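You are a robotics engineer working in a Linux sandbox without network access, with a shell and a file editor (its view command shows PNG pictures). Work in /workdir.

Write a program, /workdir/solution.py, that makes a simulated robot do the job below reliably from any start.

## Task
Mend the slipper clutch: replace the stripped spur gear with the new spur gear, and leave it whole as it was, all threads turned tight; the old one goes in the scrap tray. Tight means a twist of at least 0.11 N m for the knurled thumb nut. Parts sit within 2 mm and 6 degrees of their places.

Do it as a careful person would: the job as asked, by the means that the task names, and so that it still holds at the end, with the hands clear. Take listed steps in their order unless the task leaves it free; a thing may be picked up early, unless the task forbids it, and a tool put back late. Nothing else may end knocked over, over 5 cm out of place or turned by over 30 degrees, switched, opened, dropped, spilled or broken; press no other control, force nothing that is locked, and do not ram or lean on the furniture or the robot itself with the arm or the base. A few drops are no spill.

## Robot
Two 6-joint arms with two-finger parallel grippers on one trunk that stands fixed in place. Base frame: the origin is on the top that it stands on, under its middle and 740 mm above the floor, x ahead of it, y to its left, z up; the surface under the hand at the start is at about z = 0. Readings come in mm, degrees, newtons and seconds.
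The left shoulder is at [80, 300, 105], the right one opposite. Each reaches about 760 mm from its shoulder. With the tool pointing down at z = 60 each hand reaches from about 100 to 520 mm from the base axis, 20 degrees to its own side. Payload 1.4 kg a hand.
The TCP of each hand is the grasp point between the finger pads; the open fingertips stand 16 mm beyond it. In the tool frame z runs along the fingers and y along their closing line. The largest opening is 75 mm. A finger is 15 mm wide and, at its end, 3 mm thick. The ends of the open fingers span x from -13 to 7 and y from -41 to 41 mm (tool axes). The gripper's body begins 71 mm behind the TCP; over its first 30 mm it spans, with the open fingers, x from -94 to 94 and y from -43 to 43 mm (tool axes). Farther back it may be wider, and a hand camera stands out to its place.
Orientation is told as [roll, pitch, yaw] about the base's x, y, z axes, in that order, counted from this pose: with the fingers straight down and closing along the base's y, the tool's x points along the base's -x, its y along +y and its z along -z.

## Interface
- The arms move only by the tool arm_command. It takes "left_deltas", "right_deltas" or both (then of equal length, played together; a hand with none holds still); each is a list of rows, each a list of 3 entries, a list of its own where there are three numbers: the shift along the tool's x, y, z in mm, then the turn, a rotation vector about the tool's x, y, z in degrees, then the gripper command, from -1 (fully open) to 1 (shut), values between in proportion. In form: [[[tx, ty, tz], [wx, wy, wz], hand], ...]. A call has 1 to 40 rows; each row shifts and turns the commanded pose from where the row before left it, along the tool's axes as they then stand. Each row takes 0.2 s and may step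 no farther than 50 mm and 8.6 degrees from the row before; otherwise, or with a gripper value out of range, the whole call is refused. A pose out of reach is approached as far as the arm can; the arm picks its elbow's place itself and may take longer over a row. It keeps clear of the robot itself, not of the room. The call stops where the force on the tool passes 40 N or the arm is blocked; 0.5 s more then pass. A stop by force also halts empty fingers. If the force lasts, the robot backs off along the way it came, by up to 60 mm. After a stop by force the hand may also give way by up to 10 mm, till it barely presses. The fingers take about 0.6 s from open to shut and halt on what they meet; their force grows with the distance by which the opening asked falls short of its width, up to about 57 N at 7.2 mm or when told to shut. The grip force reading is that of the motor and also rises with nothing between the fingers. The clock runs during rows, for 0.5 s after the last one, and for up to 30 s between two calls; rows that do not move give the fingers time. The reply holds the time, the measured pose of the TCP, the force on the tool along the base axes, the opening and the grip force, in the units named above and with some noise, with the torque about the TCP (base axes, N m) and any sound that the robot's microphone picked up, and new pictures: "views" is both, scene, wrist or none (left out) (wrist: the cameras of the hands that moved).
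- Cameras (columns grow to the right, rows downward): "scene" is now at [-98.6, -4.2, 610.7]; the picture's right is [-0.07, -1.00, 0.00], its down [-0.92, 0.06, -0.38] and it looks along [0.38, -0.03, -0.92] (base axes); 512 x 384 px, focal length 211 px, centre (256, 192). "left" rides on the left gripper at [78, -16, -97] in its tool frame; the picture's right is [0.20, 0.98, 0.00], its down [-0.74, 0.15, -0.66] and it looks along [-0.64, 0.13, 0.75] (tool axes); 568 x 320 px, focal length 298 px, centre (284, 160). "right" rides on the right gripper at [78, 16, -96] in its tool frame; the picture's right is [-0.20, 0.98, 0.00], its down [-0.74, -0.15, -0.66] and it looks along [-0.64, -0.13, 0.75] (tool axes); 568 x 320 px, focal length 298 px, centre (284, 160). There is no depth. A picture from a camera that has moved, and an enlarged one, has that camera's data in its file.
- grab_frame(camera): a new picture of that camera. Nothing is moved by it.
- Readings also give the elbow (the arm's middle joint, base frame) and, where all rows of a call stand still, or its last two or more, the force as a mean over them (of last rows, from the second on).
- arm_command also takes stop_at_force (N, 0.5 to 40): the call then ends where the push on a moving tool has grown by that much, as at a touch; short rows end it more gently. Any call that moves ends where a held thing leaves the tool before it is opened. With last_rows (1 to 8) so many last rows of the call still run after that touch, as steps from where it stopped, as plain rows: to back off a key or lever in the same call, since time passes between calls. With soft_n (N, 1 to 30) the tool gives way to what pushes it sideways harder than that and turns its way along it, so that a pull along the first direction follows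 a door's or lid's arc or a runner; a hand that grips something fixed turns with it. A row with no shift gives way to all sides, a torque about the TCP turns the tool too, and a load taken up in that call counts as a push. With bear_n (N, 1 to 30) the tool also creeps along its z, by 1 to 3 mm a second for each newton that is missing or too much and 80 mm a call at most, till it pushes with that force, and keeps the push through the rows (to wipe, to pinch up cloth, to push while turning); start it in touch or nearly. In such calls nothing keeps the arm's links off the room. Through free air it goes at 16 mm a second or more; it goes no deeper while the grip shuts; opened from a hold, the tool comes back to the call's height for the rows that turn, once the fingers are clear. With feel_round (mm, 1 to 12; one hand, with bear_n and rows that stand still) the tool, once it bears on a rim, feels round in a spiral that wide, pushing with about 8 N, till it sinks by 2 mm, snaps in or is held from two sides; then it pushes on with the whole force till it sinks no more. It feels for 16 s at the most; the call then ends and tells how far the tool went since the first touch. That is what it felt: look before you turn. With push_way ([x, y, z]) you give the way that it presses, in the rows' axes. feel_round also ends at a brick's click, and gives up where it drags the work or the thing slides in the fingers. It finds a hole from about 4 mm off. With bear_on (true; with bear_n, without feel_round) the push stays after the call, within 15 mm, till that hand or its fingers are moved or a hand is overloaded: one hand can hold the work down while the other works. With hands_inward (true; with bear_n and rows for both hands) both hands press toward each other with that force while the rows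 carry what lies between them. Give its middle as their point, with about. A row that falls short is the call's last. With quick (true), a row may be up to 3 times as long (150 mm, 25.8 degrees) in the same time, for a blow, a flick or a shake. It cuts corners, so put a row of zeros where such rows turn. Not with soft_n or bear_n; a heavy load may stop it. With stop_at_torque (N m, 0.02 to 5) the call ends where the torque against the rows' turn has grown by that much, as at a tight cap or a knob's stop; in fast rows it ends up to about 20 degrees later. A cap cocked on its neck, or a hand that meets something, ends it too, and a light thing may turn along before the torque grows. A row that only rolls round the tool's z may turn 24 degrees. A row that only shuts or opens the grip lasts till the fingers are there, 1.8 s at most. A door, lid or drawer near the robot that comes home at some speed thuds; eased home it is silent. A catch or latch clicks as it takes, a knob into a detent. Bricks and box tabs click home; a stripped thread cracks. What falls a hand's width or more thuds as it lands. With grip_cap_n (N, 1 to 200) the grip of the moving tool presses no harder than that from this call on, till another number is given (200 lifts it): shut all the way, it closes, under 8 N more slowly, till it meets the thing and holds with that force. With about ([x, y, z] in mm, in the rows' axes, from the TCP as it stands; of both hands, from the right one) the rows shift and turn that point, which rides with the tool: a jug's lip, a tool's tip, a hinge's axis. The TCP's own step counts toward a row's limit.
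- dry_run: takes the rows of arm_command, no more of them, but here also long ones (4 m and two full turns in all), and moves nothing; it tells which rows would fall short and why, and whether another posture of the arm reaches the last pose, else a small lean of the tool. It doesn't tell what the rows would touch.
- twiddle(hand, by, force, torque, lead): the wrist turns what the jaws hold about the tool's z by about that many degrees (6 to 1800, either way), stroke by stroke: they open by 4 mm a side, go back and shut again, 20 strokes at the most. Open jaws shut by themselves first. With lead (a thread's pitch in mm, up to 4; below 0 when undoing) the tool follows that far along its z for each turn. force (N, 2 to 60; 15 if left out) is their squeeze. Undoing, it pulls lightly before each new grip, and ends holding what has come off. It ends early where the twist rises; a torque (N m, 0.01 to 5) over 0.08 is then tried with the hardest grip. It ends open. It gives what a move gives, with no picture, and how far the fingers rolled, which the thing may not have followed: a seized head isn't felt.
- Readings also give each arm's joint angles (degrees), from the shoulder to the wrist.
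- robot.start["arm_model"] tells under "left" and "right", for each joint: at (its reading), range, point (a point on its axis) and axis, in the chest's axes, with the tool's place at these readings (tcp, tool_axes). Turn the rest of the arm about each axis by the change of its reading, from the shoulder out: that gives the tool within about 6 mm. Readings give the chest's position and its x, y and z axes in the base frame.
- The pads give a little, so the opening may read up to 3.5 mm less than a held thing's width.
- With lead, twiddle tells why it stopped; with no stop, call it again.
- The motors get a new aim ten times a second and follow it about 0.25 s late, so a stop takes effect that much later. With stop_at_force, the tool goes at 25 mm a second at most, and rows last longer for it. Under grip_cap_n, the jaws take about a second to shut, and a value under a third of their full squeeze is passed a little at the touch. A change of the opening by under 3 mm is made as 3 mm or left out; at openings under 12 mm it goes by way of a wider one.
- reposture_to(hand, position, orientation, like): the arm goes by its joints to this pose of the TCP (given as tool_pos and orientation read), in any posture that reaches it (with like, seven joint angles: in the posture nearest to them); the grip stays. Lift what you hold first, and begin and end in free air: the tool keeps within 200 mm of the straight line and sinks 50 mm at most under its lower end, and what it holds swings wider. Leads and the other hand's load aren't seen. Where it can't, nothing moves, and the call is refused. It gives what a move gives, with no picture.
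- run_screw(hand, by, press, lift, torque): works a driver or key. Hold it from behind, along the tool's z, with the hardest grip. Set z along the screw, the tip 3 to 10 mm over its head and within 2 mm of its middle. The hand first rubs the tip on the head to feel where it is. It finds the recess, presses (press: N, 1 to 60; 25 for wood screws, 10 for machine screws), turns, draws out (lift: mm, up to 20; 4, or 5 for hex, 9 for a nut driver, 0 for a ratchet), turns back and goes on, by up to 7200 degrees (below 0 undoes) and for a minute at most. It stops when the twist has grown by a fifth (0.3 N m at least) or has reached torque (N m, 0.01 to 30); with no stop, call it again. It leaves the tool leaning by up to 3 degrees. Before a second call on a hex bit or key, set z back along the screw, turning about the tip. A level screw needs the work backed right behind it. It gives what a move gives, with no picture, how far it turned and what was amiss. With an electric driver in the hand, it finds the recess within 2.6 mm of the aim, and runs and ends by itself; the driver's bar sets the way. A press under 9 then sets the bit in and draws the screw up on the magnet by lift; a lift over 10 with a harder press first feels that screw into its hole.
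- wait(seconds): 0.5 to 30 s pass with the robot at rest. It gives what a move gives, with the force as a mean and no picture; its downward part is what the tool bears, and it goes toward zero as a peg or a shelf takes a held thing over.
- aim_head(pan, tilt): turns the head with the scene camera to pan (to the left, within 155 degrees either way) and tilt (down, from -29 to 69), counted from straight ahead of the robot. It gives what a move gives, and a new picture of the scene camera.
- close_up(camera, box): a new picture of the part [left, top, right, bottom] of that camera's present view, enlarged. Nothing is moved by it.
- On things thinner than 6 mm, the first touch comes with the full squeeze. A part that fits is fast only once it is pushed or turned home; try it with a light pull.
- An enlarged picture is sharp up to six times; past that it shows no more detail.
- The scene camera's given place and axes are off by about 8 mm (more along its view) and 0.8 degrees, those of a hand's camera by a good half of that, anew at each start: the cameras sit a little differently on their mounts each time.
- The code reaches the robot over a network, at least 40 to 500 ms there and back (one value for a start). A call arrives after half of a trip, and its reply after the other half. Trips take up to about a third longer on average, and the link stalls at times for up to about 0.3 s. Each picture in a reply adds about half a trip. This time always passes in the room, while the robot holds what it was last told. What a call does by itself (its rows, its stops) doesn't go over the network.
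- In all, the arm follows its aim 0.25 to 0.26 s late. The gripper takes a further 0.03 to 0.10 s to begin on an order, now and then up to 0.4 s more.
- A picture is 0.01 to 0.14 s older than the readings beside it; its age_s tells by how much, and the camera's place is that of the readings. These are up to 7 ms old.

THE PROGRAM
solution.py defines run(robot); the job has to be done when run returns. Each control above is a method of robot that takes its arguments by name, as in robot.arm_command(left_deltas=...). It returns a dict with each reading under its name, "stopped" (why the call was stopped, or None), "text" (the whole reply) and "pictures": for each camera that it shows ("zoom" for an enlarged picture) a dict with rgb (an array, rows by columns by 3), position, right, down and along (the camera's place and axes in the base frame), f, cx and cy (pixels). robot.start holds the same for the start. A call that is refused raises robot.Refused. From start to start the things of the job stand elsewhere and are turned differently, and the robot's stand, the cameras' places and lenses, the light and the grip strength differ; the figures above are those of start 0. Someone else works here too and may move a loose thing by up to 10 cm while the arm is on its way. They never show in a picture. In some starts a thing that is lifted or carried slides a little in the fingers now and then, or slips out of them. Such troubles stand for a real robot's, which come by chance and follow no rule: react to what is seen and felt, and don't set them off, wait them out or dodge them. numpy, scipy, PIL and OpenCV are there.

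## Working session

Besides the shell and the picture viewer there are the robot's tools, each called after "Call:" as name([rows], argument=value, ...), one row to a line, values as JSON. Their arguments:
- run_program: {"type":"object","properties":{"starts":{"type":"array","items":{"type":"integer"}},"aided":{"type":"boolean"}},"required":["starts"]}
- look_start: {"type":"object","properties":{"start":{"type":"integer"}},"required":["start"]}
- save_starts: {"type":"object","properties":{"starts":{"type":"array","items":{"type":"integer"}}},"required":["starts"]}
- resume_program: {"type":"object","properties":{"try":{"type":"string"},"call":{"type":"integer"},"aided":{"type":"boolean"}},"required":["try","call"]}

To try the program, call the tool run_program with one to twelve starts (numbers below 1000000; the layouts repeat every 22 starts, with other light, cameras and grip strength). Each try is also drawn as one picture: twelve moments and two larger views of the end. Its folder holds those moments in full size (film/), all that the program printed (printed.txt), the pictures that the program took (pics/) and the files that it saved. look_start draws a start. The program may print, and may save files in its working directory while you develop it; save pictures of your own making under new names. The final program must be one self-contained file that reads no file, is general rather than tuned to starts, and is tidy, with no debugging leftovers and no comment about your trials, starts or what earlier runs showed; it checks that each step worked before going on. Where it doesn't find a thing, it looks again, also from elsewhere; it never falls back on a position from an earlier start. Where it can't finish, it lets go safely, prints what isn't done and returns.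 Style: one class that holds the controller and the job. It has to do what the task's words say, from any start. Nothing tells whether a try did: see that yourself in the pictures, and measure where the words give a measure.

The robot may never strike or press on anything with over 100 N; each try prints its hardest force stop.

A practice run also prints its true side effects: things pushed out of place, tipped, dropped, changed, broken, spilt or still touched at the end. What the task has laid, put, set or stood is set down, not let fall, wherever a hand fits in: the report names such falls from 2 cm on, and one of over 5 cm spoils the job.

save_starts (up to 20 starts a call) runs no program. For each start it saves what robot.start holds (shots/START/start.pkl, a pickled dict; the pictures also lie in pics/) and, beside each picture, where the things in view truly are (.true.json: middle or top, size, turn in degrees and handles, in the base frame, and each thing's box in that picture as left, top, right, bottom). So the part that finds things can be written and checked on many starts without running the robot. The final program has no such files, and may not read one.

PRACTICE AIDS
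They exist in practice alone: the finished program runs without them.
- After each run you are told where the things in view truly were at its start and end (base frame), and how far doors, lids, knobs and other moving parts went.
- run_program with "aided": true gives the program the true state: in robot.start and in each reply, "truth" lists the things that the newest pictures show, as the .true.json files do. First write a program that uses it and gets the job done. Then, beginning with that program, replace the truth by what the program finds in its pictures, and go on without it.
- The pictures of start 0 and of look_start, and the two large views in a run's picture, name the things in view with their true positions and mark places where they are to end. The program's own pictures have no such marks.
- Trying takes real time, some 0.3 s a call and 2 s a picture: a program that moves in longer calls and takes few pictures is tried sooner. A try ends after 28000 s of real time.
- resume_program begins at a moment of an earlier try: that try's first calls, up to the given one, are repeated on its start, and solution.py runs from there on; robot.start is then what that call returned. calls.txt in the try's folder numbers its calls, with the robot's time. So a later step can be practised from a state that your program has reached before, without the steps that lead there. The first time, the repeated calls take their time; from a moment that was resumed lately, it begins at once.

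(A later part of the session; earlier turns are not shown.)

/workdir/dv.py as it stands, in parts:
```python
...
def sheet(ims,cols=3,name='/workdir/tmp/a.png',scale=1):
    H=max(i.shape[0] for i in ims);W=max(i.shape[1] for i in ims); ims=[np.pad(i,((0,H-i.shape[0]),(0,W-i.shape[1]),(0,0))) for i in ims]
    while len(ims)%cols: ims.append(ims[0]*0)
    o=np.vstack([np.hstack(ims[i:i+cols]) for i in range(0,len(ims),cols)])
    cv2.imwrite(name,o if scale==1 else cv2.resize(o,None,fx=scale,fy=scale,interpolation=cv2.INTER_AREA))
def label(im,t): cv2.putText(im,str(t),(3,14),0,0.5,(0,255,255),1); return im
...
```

Call:
run_program(starts=[3312,3313,3314,3315,3316,3317,3318,3319,3320,3321,3322,3323])

```text
start 3312: the program ran to its end; ended at 837 s after 463 calls; force stops 0; side effects: none; picture: runs/062_start3312/film.png
truly, at the start (base frame, mm): new spur gear middle [56.0, -126.0, 24.0], turned -35.0 degrees; gear cover middle [320.0, -207.0, 92.0], turned -45.0 degrees; scrap tray top [467.0, -382.0, 4.0], turned -45.0 degrees; scrap tray middle [467.0, -382.0, 13.0], turned -45.0 degrees; leaflet middle [592.0, -110.0, 133.0], turned -52.0 degrees; peg block middle [98.0, -156.0, 13.0], turned -35.0 degrees
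truly, at the end (base frame, mm): gear cover middle [320.0, -207.0, 92.0], turned -45.0 degrees; stripped spur gear middle [465.0, -379.0, 8.0], turned -116.0 degrees; scrap tray top [467.0, -382.0, 4.0], turned -45.0 degrees; peg block middle [98.0, -156.0, 13.0], turned -35.0 degrees; scrap tray middle [467.0, -382.0, 13.0], turned -45.0 degrees; leaflet middle [592.0, -110.0, 133.0], turned -52.0 degrees
The clutch is mended.

start 3313: the program ran to its end; ended at 901 s after 487 calls; force stops 0; side effects: none; picture: runs/062_start3313/film.png
truly, at the start (base frame, mm): new spur gear middle [186.0, 41.0, 24.0], turned -76.0 degrees; gear cover middle [320.0, -207.0, 92.0], turned -45.0 degrees; scrap tray top [467.0, -382.0, 4.0], turned -45.0 degrees; scrap tray middle [467.0, -382.0, 13.0], turned -45.0 degrees; leaflet middle [564.0, -51.0, 133.0], turned -39.0 degrees; peg block middle [198.0, -10.0, 13.0], turned -76.0 degrees
truly, at the end (base frame, mm): gear cover middle [320.0, -207.0, 92.0], turned -44.0 degrees; stripped spur gear middle [465.0, -376.0, 8.0], turned -91.0 degrees; scrap tray top [467.0, -382.0, 4.0], turned -45.0 degrees; peg block middle [198.0, -10.0, 13.0], turned -76.0 degrees; leaflet middle [564.0, -51.0, 133.0], turned -39.0 degrees; scrap tray middle [467.0, -382.0, 13.0], turned -45.0 degrees
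The clutch is mended.

start 3314: the program ran to its end; ended at 1042 s after 486 calls; force stops 0; side effects: none; picture: runs/062_start3314/film.png
truly, at the start (base frame, mm): new spur gear middle [177.0, 37.0, 24.0], turned -38.0 degrees; gear cover middle [355.0, -171.0, 92.0], turned -45.0 degrees; scrap tray top [502.0, -346.0, 4.0], turned -45.0 degrees; scrap tray middle [502.0, -346.0, 13.0], turned -45.0 degrees; peg block middle [218.0, 5.0, 13.0], turned -38.0 degrees; leaflet middle [590.0, -23.0, 133.0], turned -26.0 degrees
truly, at the end (base frame, mm): gear cover middle [355.0, -171.0, 92.0], turned -44.0 degrees; stripped spur gear middle [500.0, -338.0, 8.0], turned -110.0 degrees; scrap tray top [502.0, -346.0, 4.0], turned -45.0 degrees; peg block middle [218.0, 5.0, 13.0], turned -38.0 degrees; leaflet middle [590.0, -23.0, 133.0], turned -26.0 degrees; scrap tray middle [502.0, -346.0, 13.0], turned -45.0 degrees
The clutch is mended.

start 3315: the program ran to its end; ended at 838 s after 455 calls; force stops 0; side effects: none; picture: runs/062_start3315/film.png
truly, at the start (base frame, mm): new spur gear middle [177.0, 50.0, 24.0], turned -23.0 degrees; gear cover middle [355.0, -171.0, 92.0], turned -45.0 degrees; scrap tray top [502.0, -346.0, 4.0], turned -45.0 degrees; scrap tray middle [502.0, -346.0, 13.0], turned -45.0 degrees; peg block middle [224.0, 30.0, 13.0], turned -23.0 degrees; leaflet middle [534.0, 62.0, 133.0], turned -52.0 degrees
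truly, at the end (base frame, mm): gear cover middle [355.0, -171.0, 92.0], turned -45.0 degrees; stripped spur gear middle [502.0, -338.0, 8.0], turned -111.0 degrees; scrap tray top [502.0, -346.0, 4.0], turned -45.0 degrees; peg block middle [224.0, 30.0, 13.0], turned -23.0 degrees; leaflet middle [534.0, 62.0, 133.0], turned -52.0 degrees; scrap tray middle [502.0, -346.0, 13.0], turned -45.0 degrees
The clutch is mended.

start 3316: the program ran to its end; ended at 939 s after 507 calls; force stops 0; side effects: none; picture: runs/062_start3316/film.png
truly, at the start (base frame, mm): new spur gear middle [413.0, 194.0, 24.0], turned -119.0 degrees; gear cover middle [182.0, -2.0, 92.0], turned -135.0 degrees; scrap tray top [7.0, -148.0, 4.0], turned -135.0 degrees; peg block middle [387.0, 148.0, 13.0], turned -119.0 degrees; leaflet middle [443.0, -119.0, 133.0], turned -123.0 degrees; scrap tray middle [7.0, -148.0, 13.0], turned -135.0 degrees
truly, at the end (base frame, mm): new spur gear middle [187.0, 4.0, 76.0], turned 153.0 degrees; gear cover middle [182.0, -2.0, 92.0], turned -134.0 degrees; stripped spur gear middle [16.0, -148.0, 8.0], turned -45.0 degrees; scrap tray top [7.0, -148.0, 4.0], turned -135.0 degrees; peg block middle [387.0, 148.0, 13.0], turned -119.0 degrees; scrap tray middle [7.0, -148.0, 13.0], turned -135.0 degrees; leaflet middle [443.0, -119.0, 133.0], turned -123.0 degrees; duct tape middle [99.0, -587.0, 24.0], turned -135.0 degrees
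The clutch is mended.

start 3317: the program ran to its end; ended at 943 s after 459 calls; force stops 0; side effects: none; picture: runs/062_start3317/film.png
truly, at the start (base frame, mm): new spur gear middle [100.0, -146.0, 24.0], turned -59.0 degrees; gear cover middle [355.0, -171.0, 92.0], turned -45.0 degrees; scrap tray top [502.0, -346.0, 4.0], turned -45.0 degrees; scrap tray middle [502.0, -346.0, 13.0], turned -45.0 degrees; leaflet middle [514.0, -2.0, 133.0], turned -35.0 degrees; peg block middle [127.0, -190.0, 13.0], turned -59.0 degrees
truly, at the end (base frame, mm): gear cover middle [355.0, -171.0, 92.0], turned -45.0 degrees; stripped spur gear middle [504.0, -340.0, 8.0], turned -111.0 degrees; scrap tray top [502.0, -347.0, 4.0], turned -45.0 degrees; peg block middle [127.0, -190.0, 13.0], turned -59.0 degrees; leaflet middle [514.0, -2.0, 133.0], turned -35.0 degrees; scrap tray middle [502.0, -347.0, 13.0], turned -45.0 degrees
The clutch is mended.

start 3318: the program ran to its end; ended at 906 s after 514 calls; force stops 0; side effects: none; picture: runs/062_start3318/film.png
truly, at the start (base frame, mm): new spur gear middle [318.0, 243.0, 24.0], turned -155.0 degrees; gear cover middle [182.0, -2.0, 92.0], turned -135.0 degrees; scrap tray top [7.0, -148.0, 4.0], turned -135.0 degrees; peg block middle [271.0, 221.0, 13.0], turned -155.0 degrees; leaflet middle [453.0, -72.0, 133.0], turned -132.0 degrees; duct tape middle [99.0, -587.0, 24.0], turned -135.0 degrees
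truly, at the end (base frame, mm): gear cover middle [182.0, -2.0, 92.0], turned -135.0 degrees; stripped spur gear middle [14.0, -152.0, 8.0], turned -44.0 degrees; scrap tray top [7.0, -148.0, 4.0], turned -135.0 degrees; peg block middle [271.0, 221.0, 13.0], turned -155.0 degrees; scrap tray middle [7.0, -148.0, 13.0], turned -135.0 degrees; leaflet middle [453.0, -72.0, 133.0], turned -132.0 degrees; duct tape middle [99.0, -587.0, 24.0], turned -135.0 degrees
The clutch is mended.

start 3319: the program ran to its end; ended at 851 s after 474 calls; force stops 0; side effects: none; picture: runs/062_start3319/film.png
truly, at the start (base frame, mm): new spur gear middle [136.0, 75.0, 24.0], turned -42.0 degrees; gear cover middle [284.0, -171.0, 92.0], turned -45.0 degrees; scrap tray top [431.0, -346.0, 4.0], turned -45.0 degrees; scrap tray middle [431.0, -346.0, 13.0], turned -45.0 degrees; peg block middle [175.0, 40.0, 13.0], turned -42.0 degrees; leaflet middle [517.0, -6.0, 133.0], turned -54.0 degrees
truly, at the end (base frame, mm): gear cover middle [285.0, -171.0, 92.0], turned -45.0 degrees; stripped spur gear middle [425.0, -341.0, 8.0], turned -62.0 degrees; scrap tray top [431.0, -346.0, 4.0], turned -45.0 degrees; peg block middle [175.0, 40.0, 13.0], turned -42.0 degrees; scrap tray middle [431.0, -346.0, 13.0], turned -45.0 degrees; leaflet middle [517.0, -6.0, 133.0], turned -54.0 degrees
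The clutch is mended.

start 3320: the program ran to its end; ended at 875 s after 443 calls; force stops 0; side effects: none; picture: runs/062_start3320/film.png
truly, at the start (base frame, mm): new spur gear middle [147.0, -172.0, 24.0], turned -73.0 degrees; gear cover middle [355.0, -171.0, 92.0], turned -45.0 degrees; scrap tray top [502.0, -346.0, 4.0], turned -45.0 degrees; scrap tray middle [502.0, -346.0, 13.0], turned -45.0 degrees; peg block middle [163.0, -222.0, 13.0], turned -73.0 degrees; leaflet middle [552.0, 54.0, 133.0], turned -40.0 degrees
truly, at the end (base frame, mm): gear cover middle [355.0, -171.0, 92.0], turned -45.0 degrees; stripped spur gear middle [497.0, -338.0, 8.0], turned -86.0 degrees; scrap tray top [502.0, -346.0, 4.0], turned -45.0 degrees; peg block middle [163.0, -222.0, 13.0], turned -73.0 degrees; leaflet middle [552.0, 54.0, 133.0], turned -40.0 degrees; scrap tray middle [502.0, -346.0, 13.0], turned -45.0 degrees; notebook middle [14.0, 615.0, 7.0], turned -53.0 degrees
The clutch is mended.

start 3321: the program ran to its end; ended at 944 s after 487 calls; force stops 0; side effects: none; picture: runs/062_start3321/film.png
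truly, at the start (base frame, mm): new spur gear middle [154.0, 241.0, 24.0], turned -98.0 degrees; gear cover middle [182.0, -2.0, 92.0], turned -135.0 degrees; scrap tray top [7.0, -148.0, 4.0], turned -135.0 degrees; leaflet middle [435.0, -73.0, 133.0], turned -147.0 degrees; peg block middle [147.0, 189.0, 13.0], turned -98.0 degrees; scrap tray middle [7.0, -148.0, 13.0], turned -135.0 degrees; duct tape middle [99.0, -587.0, 24.0], turned -135.0 degrees
truly, at the end (base frame, mm): gear cover middle [182.0, -2.0, 92.0], turned -135.0 degrees; stripped spur gear middle [16.0, -152.0, 8.0], turned -41.0 degrees; scrap tray top [7.0, -148.0, 4.0], turned -135.0 degrees; peg block middle [147.0, 190.0, 13.0], turned -98.0 degrees; scrap tray middle [7.0, -148.0, 13.0], turned -135.0 degrees; leaflet middle [435.0, -73.0, 133.0], turned -147.0 degrees; duct tape middle [99.0, -587.0, 24.0], turned -135.0 degrees
The clutch is mended.

start 3322: the program ran to its end; ended at 1092 s after 482 calls; force stops 0; side effects: none; picture: runs/062_start3322/film.png
truly, at the start (base frame, mm): new spur gear middle [407.0, 239.0, 24.0], turned -129.0 degrees; gear cover middle [182.0, -2.0, 92.0], turned -135.0 degrees; scrap tray top [7.0, -148.0, 4.0], turned -135.0 degrees; peg block middle [374.0, 199.0, 13.0], turned -129.0 degrees; leaflet middle [465.0, -81.0, 133.0], turned -146.0 degrees; scrap tray middle [7.0, -148.0, 13.0], turned -135.0 degrees; duct tape middle [99.0, -587.0, 24.0], turned -135.0 degrees
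truly, at the end (base frame, mm): new spur gear middle [188.0, 3.0, 76.0], turned 136.0 degrees; gear cover middle [182.0, -2.0, 92.0], turned -135.0 degrees; stripped spur gear middle [13.0, -150.0, 8.0], turned -44.0 degrees; scrap tray top [7.0, -148.0, 4.0], turned -135.0 degrees; peg block middle [374.0, 199.0, 13.0], turned -129.0 degrees; scrap tray middle [7.0, -148.0, 13.0], turned -135.0 degrees; leaflet middle [465.0, -81.0, 133.0], turned -146.0 degrees; duct tape middle [99.0, -587.0, 24.0], turned -135.0 degrees
The clutch is mended.

start 3323: the program ran to its end; ended at 889 s after 461 calls; force stops 0; side effects: none; picture: runs/062_start3323/film.png
truly, at the start (base frame, mm): new spur gear middle [60.0, -106.0, 24.0], turned -39.0 degrees; gear cover middle [320.0, -136.0, 92.0], turned -45.0 degrees; scrap tray top [467.0, -311.0, 4.0], turned -45.0 degrees; scrap tray middle [467.0, -311.0, 13.0], turned -45.0 degrees; leaflet middle [509.0, 35.0, 133.0], turned -48.0 degrees; peg block middle [101.0, -139.0, 13.0], turned -39.0 degrees
truly, at the end (base frame, mm): gear cover middle [320.0, -136.0, 92.0], turned -44.0 degrees; stripped spur gear middle [461.0, -312.0, 8.0], turned -30.0 degrees; scrap tray top [467.0, -311.0, 4.0], turned -45.0 degrees; peg block middle [101.0, -139.0, 13.0], turned -39.0 degrees; scrap tray middle [467.0, -311.0, 13.0], turned -45.0 degrees; leaflet middle [509.0, 35.0, 133.0], turned -48.0 degrees
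The clutch is mended.
```

Call:
run_program(starts=[3324,3325,3326,3327,3328,3329,3330,3331,3332,3333])

```text
start 3324: the program ran to its end; ended at 895 s after 502 calls; force stops 0; side effects: none; picture: runs/063_start3324/film.png
truly, at the start (base frame, mm): new spur gear middle [182.0, 7.0, 24.0], turned -82.0 degrees; gear cover middle [320.0, -207.0, 92.0], turned -45.0 degrees; scrap tray top [467.0, -382.0, 4.0], turned -45.0 degrees; scrap tray middle [467.0, -382.0, 13.0], turned -45.0 degrees; leaflet middle [534.0, -76.0, 133.0], turned -37.0 degrees; peg block middle [189.0, -45.0, 13.0], turned -82.0 degrees
truly, at the end (base frame, mm): gear cover middle [320.0, -207.0, 92.0], turned -45.0 degrees; stripped spur gear middle [465.0, -376.0, 8.0], turned -117.0 degrees; scrap tray top [467.0, -382.0, 4.0], turned -45.0 degrees; peg block middle [189.0, -45.0, 13.0], turned -82.0 degrees; leaflet middle [534.0, -76.0, 133.0], turned -37.0 degrees; scrap tray middle [467.0, -382.0, 13.0], turned -45.0 degrees
The clutch is mended.

start 3325: the program ran to its end; ended at 1020 s after 484 calls; force stops 0; side effects: none; picture: runs/063_start3325/film.png
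truly, at the start (base frame, mm): new spur gear middle [107.0, 29.0, 24.0], turned -35.0 degrees; gear cover middle [355.0, -171.0, 92.0], turned -45.0 degrees; scrap tray top [502.0, -346.0, 4.0], turned -45.0 degrees; scrap tray middle [502.0, -346.0, 13.0], turned -45.0 degrees; leaflet middle [505.0, -9.0, 133.0], turned -54.0 degrees; peg block middle [149.0, -1.0, 13.0], turned -35.0 degrees; notebook middle [14.0, 615.0, 7.0], turned -53.0 degrees
truly, at the end (base frame, mm): gear cover middle [355.0, -171.0, 92.0], turned -44.0 degrees; stripped spur gear middle [497.0, -339.0, 8.0], turned -112.0 degrees; scrap tray top [502.0, -346.0, 4.0], turned -45.0 degrees; scrap tray middle [502.0, -346.0, 13.0], turned -45.0 degrees; peg block middle [149.0, -1.0, 13.0], turned -35.0 degrees; leaflet middle [505.0, -9.0, 133.0], turned -54.0 degrees; notebook middle [14.0, 615.0, 7.0], turned -53.0 degrees
The clutch is mended.

start 3326: the program ran to its end; ended at 937 s after 524 calls; force stops 0; side effects: none; picture: runs/063_start3326/film.png
truly, at the start (base frame, mm): new spur gear middle [143.0, 166.0, 24.0], turned -83.0 degrees; gear cover middle [284.0, -101.0, 92.0], turned -45.0 degrees; scrap tray top [431.0, -276.0, 4.0], turned -45.0 degrees; scrap tray middle [431.0, -276.0, 13.0], turned -45.0 degrees; leaflet middle [551.0, -6.0, 133.0], turned -38.0 degrees; peg block middle [150.0, 114.0, 13.0], turned -83.0 degrees
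truly, at the end (base frame, mm): gear cover middle [285.0, -101.0, 92.0], turned -44.0 degrees; stripped spur gear middle [424.0, -278.0, 8.0], turned -26.0 degrees; scrap tray top [431.0, -276.0, 4.0], turned -45.0 degrees; peg block middle [150.0, 114.0, 13.0], turned -83.0 degrees; scrap tray middle [431.0, -276.0, 13.0], turned -45.0 degrees
The clutch is mended.

start 3327: the program ran to its end; ended at 909 s after 517 calls; force stops 0; side effects: none; picture: runs/063_start3327/film.png
truly, at the start (base frame, mm): new spur gear middle [165.0, 243.0, 24.0], turned -127.0 degrees; gear cover middle [182.0, -2.0, 92.0], turned -135.0 degrees; scrap tray top [7.0, -148.0, 4.0], turned -135.0 degrees; leaflet middle [419.0, -44.0, 133.0], turned -137.0 degrees; peg block middle [134.0, 201.0, 13.0], turned -127.0 degrees; scrap tray middle [7.0, -148.0, 13.0], turned -135.0 degrees; duct tape middle [99.0, -587.0, 24.0], turned -135.0 degrees
truly, at the end (base frame, mm): gear cover middle [182.0, -2.0, 92.0], turned -135.0 degrees; stripped spur gear middle [14.0, -147.0, 8.0], turned -41.0 degrees; scrap tray top [7.0, -148.0, 4.0], turned -135.0 degrees; peg block middle [134.0, 201.0, 13.0], turned -127.0 degrees; scrap tray middle [7.0, -148.0, 13.0], turned -135.0 degrees; leaflet middle [419.0, -44.0, 133.0], turned -137.0 degrees; duct tape middle [99.0, -587.0, 24.0], turned -135.0 degrees
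Trying again: the gear cover slipped out of the fingers
The clutch is mended.

start 3328: the program ran to its end; ended at 870 s after 465 calls; force stops 0; side effects: none; picture: runs/063_start3328/film.png
truly, at the start (base frame, mm): new spur gear middle [123.0, 60.0, 24.0], turned -38.0 degrees; gear cover middle [284.0, -171.0, 92.0], turned -45.0 degrees; scrap tray top [431.0, -346.0, 4.0], turned -45.0 degrees; scrap tray middle [431.0, -346.0, 13.0], turned -45.0 degrees; leaflet middle [472.0, 39.0, 133.0], turned -29.0 degrees; peg block middle [164.0, 28.0, 13.0], turned -38.0 degrees
truly, at the end (base frame, mm): gear cover middle [285.0, -171.0, 92.0], turned -45.0 degrees; stripped spur gear middle [425.0, -348.0, 8.0], turned -38.0 degrees; scrap tray top [431.0, -346.0, 4.0], turned -45.0 degrees; leaflet middle [472.0, 39.0, 133.0], turned -29.0 degrees; scrap tray middle [431.0, -346.0, 13.0], turned -45.0 degrees; peg block middle [164.0, 28.0, 13.0], turned -38.0 degrees
The clutch is mended.

start 3329: the program ran to its end; ended at 926 s after 445 calls; force stops 0; side effects: none; picture: runs/063_start3329/film.png
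truly, at the start (base frame, mm): new spur gear middle [173.0, 27.0, 24.0], turned -73.0 degrees; gear cover middle [355.0, -171.0, 92.0], turned -45.0 degrees; scrap tray top [502.0, -346.0, 4.0], turned -45.0 degrees; scrap tray middle [502.0, -346.0, 13.0], turned -45.0 degrees; leaflet middle [507.0, -7.0, 133.0], turned -40.0 degrees; peg block middle [188.0, -23.0, 13.0], turned -73.0 degrees
truly, at the end (base frame, mm): gear cover middle [355.0, -171.0, 92.0], turned -44.0 degrees; stripped spur gear middle [499.0, -340.0, 8.0], turned -112.0 degrees; scrap tray top [502.0, -346.0, 4.0], turned -45.0 degrees; leaflet middle [507.0, -7.0, 133.0], turned -40.0 degrees; peg block middle [188.0, -23.0, 13.0], turned -73.0 degrees; scrap tray middle [502.0, -346.0, 13.0], turned -45.0 degrees
The clutch is mended.

start 3330: the program ran to its end; ended at 878 s after 477 calls; force stops 0; side effects: none; picture: runs/063_start3330/film.png
truly, at the start (base frame, mm): new spur gear middle [84.0, -123.0, 24.0], turned -57.0 degrees; gear cover middle [355.0, -171.0, 92.0], turned -45.0 degrees; scrap tray top [502.0, -346.0, 4.0], turned -45.0 degrees; scrap tray middle [502.0, -346.0, 13.0], turned -45.0 degrees; leaflet middle [489.0, -1.0, 133.0], turned -48.0 degrees; peg block middle [112.0, -166.0, 13.0], turned -57.0 degrees
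truly, at the end (base frame, mm): gear cover middle [355.0, -171.0, 92.0], turned -45.0 degrees; stripped spur gear middle [502.0, -340.0, 8.0], turned -110.0 degrees; scrap tray top [502.0, -346.0, 4.0], turned -45.0 degrees; leaflet middle [489.0, -1.0, 133.0], turned -48.0 degrees; peg block middle [112.0, -166.0, 13.0], turned -57.0 degrees; scrap tray middle [502.0, -346.0, 13.0], turned -45.0 degrees
The clutch is mended.

start 3331: the program ran to its end; ended at 863 s after 462 calls; force stops 0; side effects: none; picture: runs/063_start3331/film.png
truly, at the start (base frame, mm): new spur gear middle [127.0, -76.0, 24.0], turned -79.0 degrees; gear cover middle [355.0, -171.0, 92.0], turned -45.0 degrees; scrap tray top [502.0, -346.0, 4.0], turned -45.0 degrees; scrap tray middle [502.0, -346.0, 13.0], turned -45.0 degrees; peg block middle [138.0, -127.0, 13.0], turned -79.0 degrees; leaflet middle [561.0, 26.0, 133.0], turned -53.0 degrees
truly, at the end (base frame, mm): gear cover middle [355.0, -171.0, 92.0], turned -45.0 degrees; stripped spur gear middle [504.0, -337.0, 8.0], turned -131.0 degrees; scrap tray top [502.0, -346.0, 4.0], turned -45.0 degrees; peg block middle [138.0, -127.0, 13.0], turned -79.0 degrees; scrap tray middle [502.0, -346.0, 13.0], turned -45.0 degrees; leaflet middle [561.0, 26.0, 133.0], turned -53.0 degrees; notebook middle [14.0, 615.0, 7.0], turned -53.0 degrees
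The clutch is mended.

start 3332: the program ran to its end; ended at 872 s after 445 calls; force stops 0; side effects: none; picture: runs/063_start3332/film.png
truly, at the start (base frame, mm): new spur gear middle [145.0, -181.0, 24.0], turned -63.0 degrees; gear cover middle [355.0, -171.0, 92.0], turned -45.0 degrees; scrap tray top [502.0, -346.0, 4.0], turned -45.0 degrees; scrap tray middle [502.0, -346.0, 13.0], turned -45.0 degrees; peg block middle [168.0, -227.0, 13.0], turned -63.0 degrees; leaflet middle [497.0, -14.0, 133.0], turned -63.0 degrees
truly, at the end (base frame, mm): gear cover middle [355.0, -171.0, 92.0], turned -45.0 degrees; stripped spur gear middle [501.0, -339.0, 8.0], turned -85.0 degrees; scrap tray top [502.0, -346.0, 4.0], turned -45.0 degrees; peg block middle [168.0, -227.0, 13.0], turned -63.0 degrees; scrap tray middle [502.0, -346.0, 13.0], turned -45.0 degrees; leaflet middle [497.0, -14.0, 133.0], turned -63.0 degrees; notebook middle [14.0, 615.0, 7.0], turned -53.0 degrees
The clutch is mended.

start 3333: the program ran to its end; ended at 855 s after 479 calls; force stops 0; side effects: none; picture: runs/063_start3333/film.png
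truly, at the start (base frame, mm): new spur gear middle [298.0, 213.0, 24.0], turned -172.0 degrees; gear cover middle [182.0, -2.0, 92.0], turned -135.0 degrees; scrap tray top [7.0, -148.0, 4.0], turned -135.0 degrees; peg block middle [246.0, 206.0, 13.0], turned -172.0 degrees; leaflet middle [424.0, -103.0, 133.0], turned -116.0 degrees; scrap tray middle [7.0, -148.0, 13.0], turned -135.0 degrees; duct tape middle [99.0, -587.0, 24.0], turned -135.0 degrees
truly, at the end (base frame, mm): gear cover middle [182.0, -2.0, 92.0], turned -135.0 degrees; stripped spur gear middle [-1.0, -150.0, 8.0], turned -171.0 degrees; scrap tray top [7.0, -149.0, 4.0], turned -135.0 degrees; peg block middle [247.0, 206.0, 13.0], turned -172.0 degrees; scrap tray middle [7.0, -149.0, 13.0], turned -135.0 degrees; leaflet middle [424.0, -103.0, 133.0], turned -116.0 degrees; duct tape middle [99.0, -587.0, 24.0], turned -135.0 degrees
The clutch is mended.
```

View /workdir/runs/062_start3322/film.png

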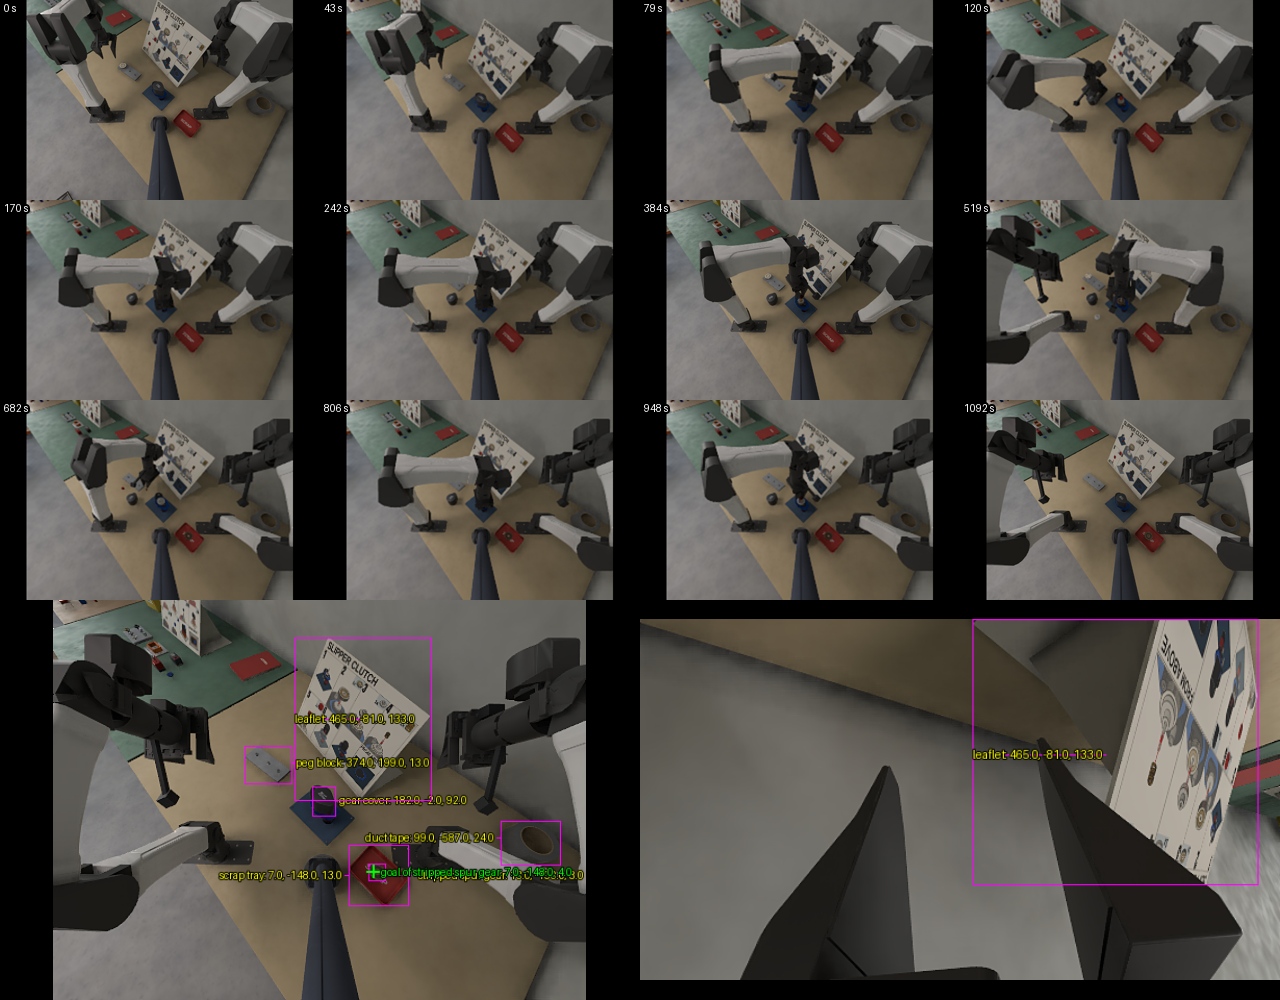

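```bash
cd /workdir && python3 - <<'E'
import glob,cv2,numpy as np,sys
sys.path.insert(0,'.'); import dv
ims=[]
for d in sorted(glob.glob('runs/06[23]_*')):
    t=[float(l.split()[1]) for l in open(d+'/calls.txt') if 'close_up' in l]
    z=sorted(glob.glob(d+'/pics/*_zoom.png'))
    k=max(i for i in range(1,len(t)) if t[i]-t[i-1]>70)
    im=cv2.imread(z[k]); im=cv2.convertScaleAbs(im,alpha=min(2.2,120/im.mean()))
    ims.append(dv.label(cv2.resize(im[:,94:474],(300,253)),d[-4:]+(' ?' if len(t)!=len(z) else '')))
dv.sheet(ims,6)
E
md5sum solution.py old/final_062.py runs/063_start3333/solution.py; cat runs/06[23]_*/printed.txt | sort | uniq -c
```

```text
0b7feaa071de90a028dee8c7fbeee36c  solution.py
0b7feaa071de90a028dee8c7fbeee36c  old/final_062.py
0b7feaa071de90a028dee8c7fbeee36c  runs/063_start3333/solution.py
     22 The clutch is mended.
      1 Trying again: the gear cover slipped out of the fingers
```

View /workdir/tmp/a.png

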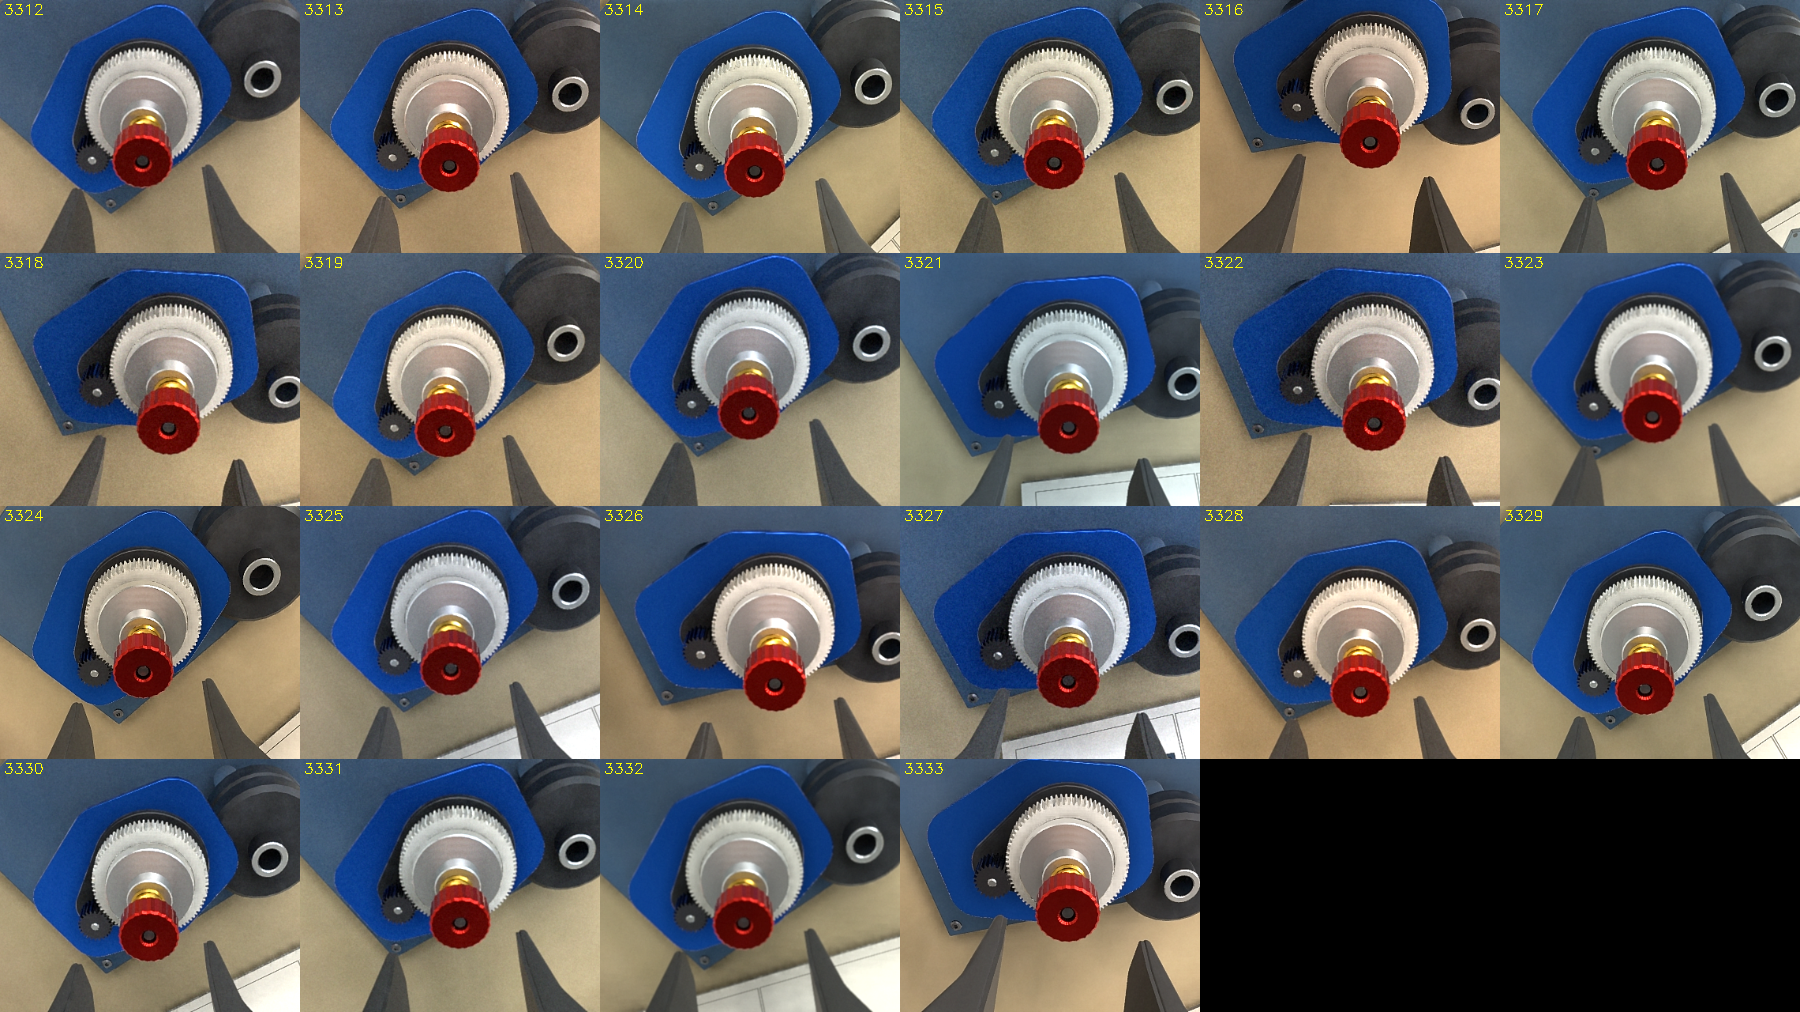

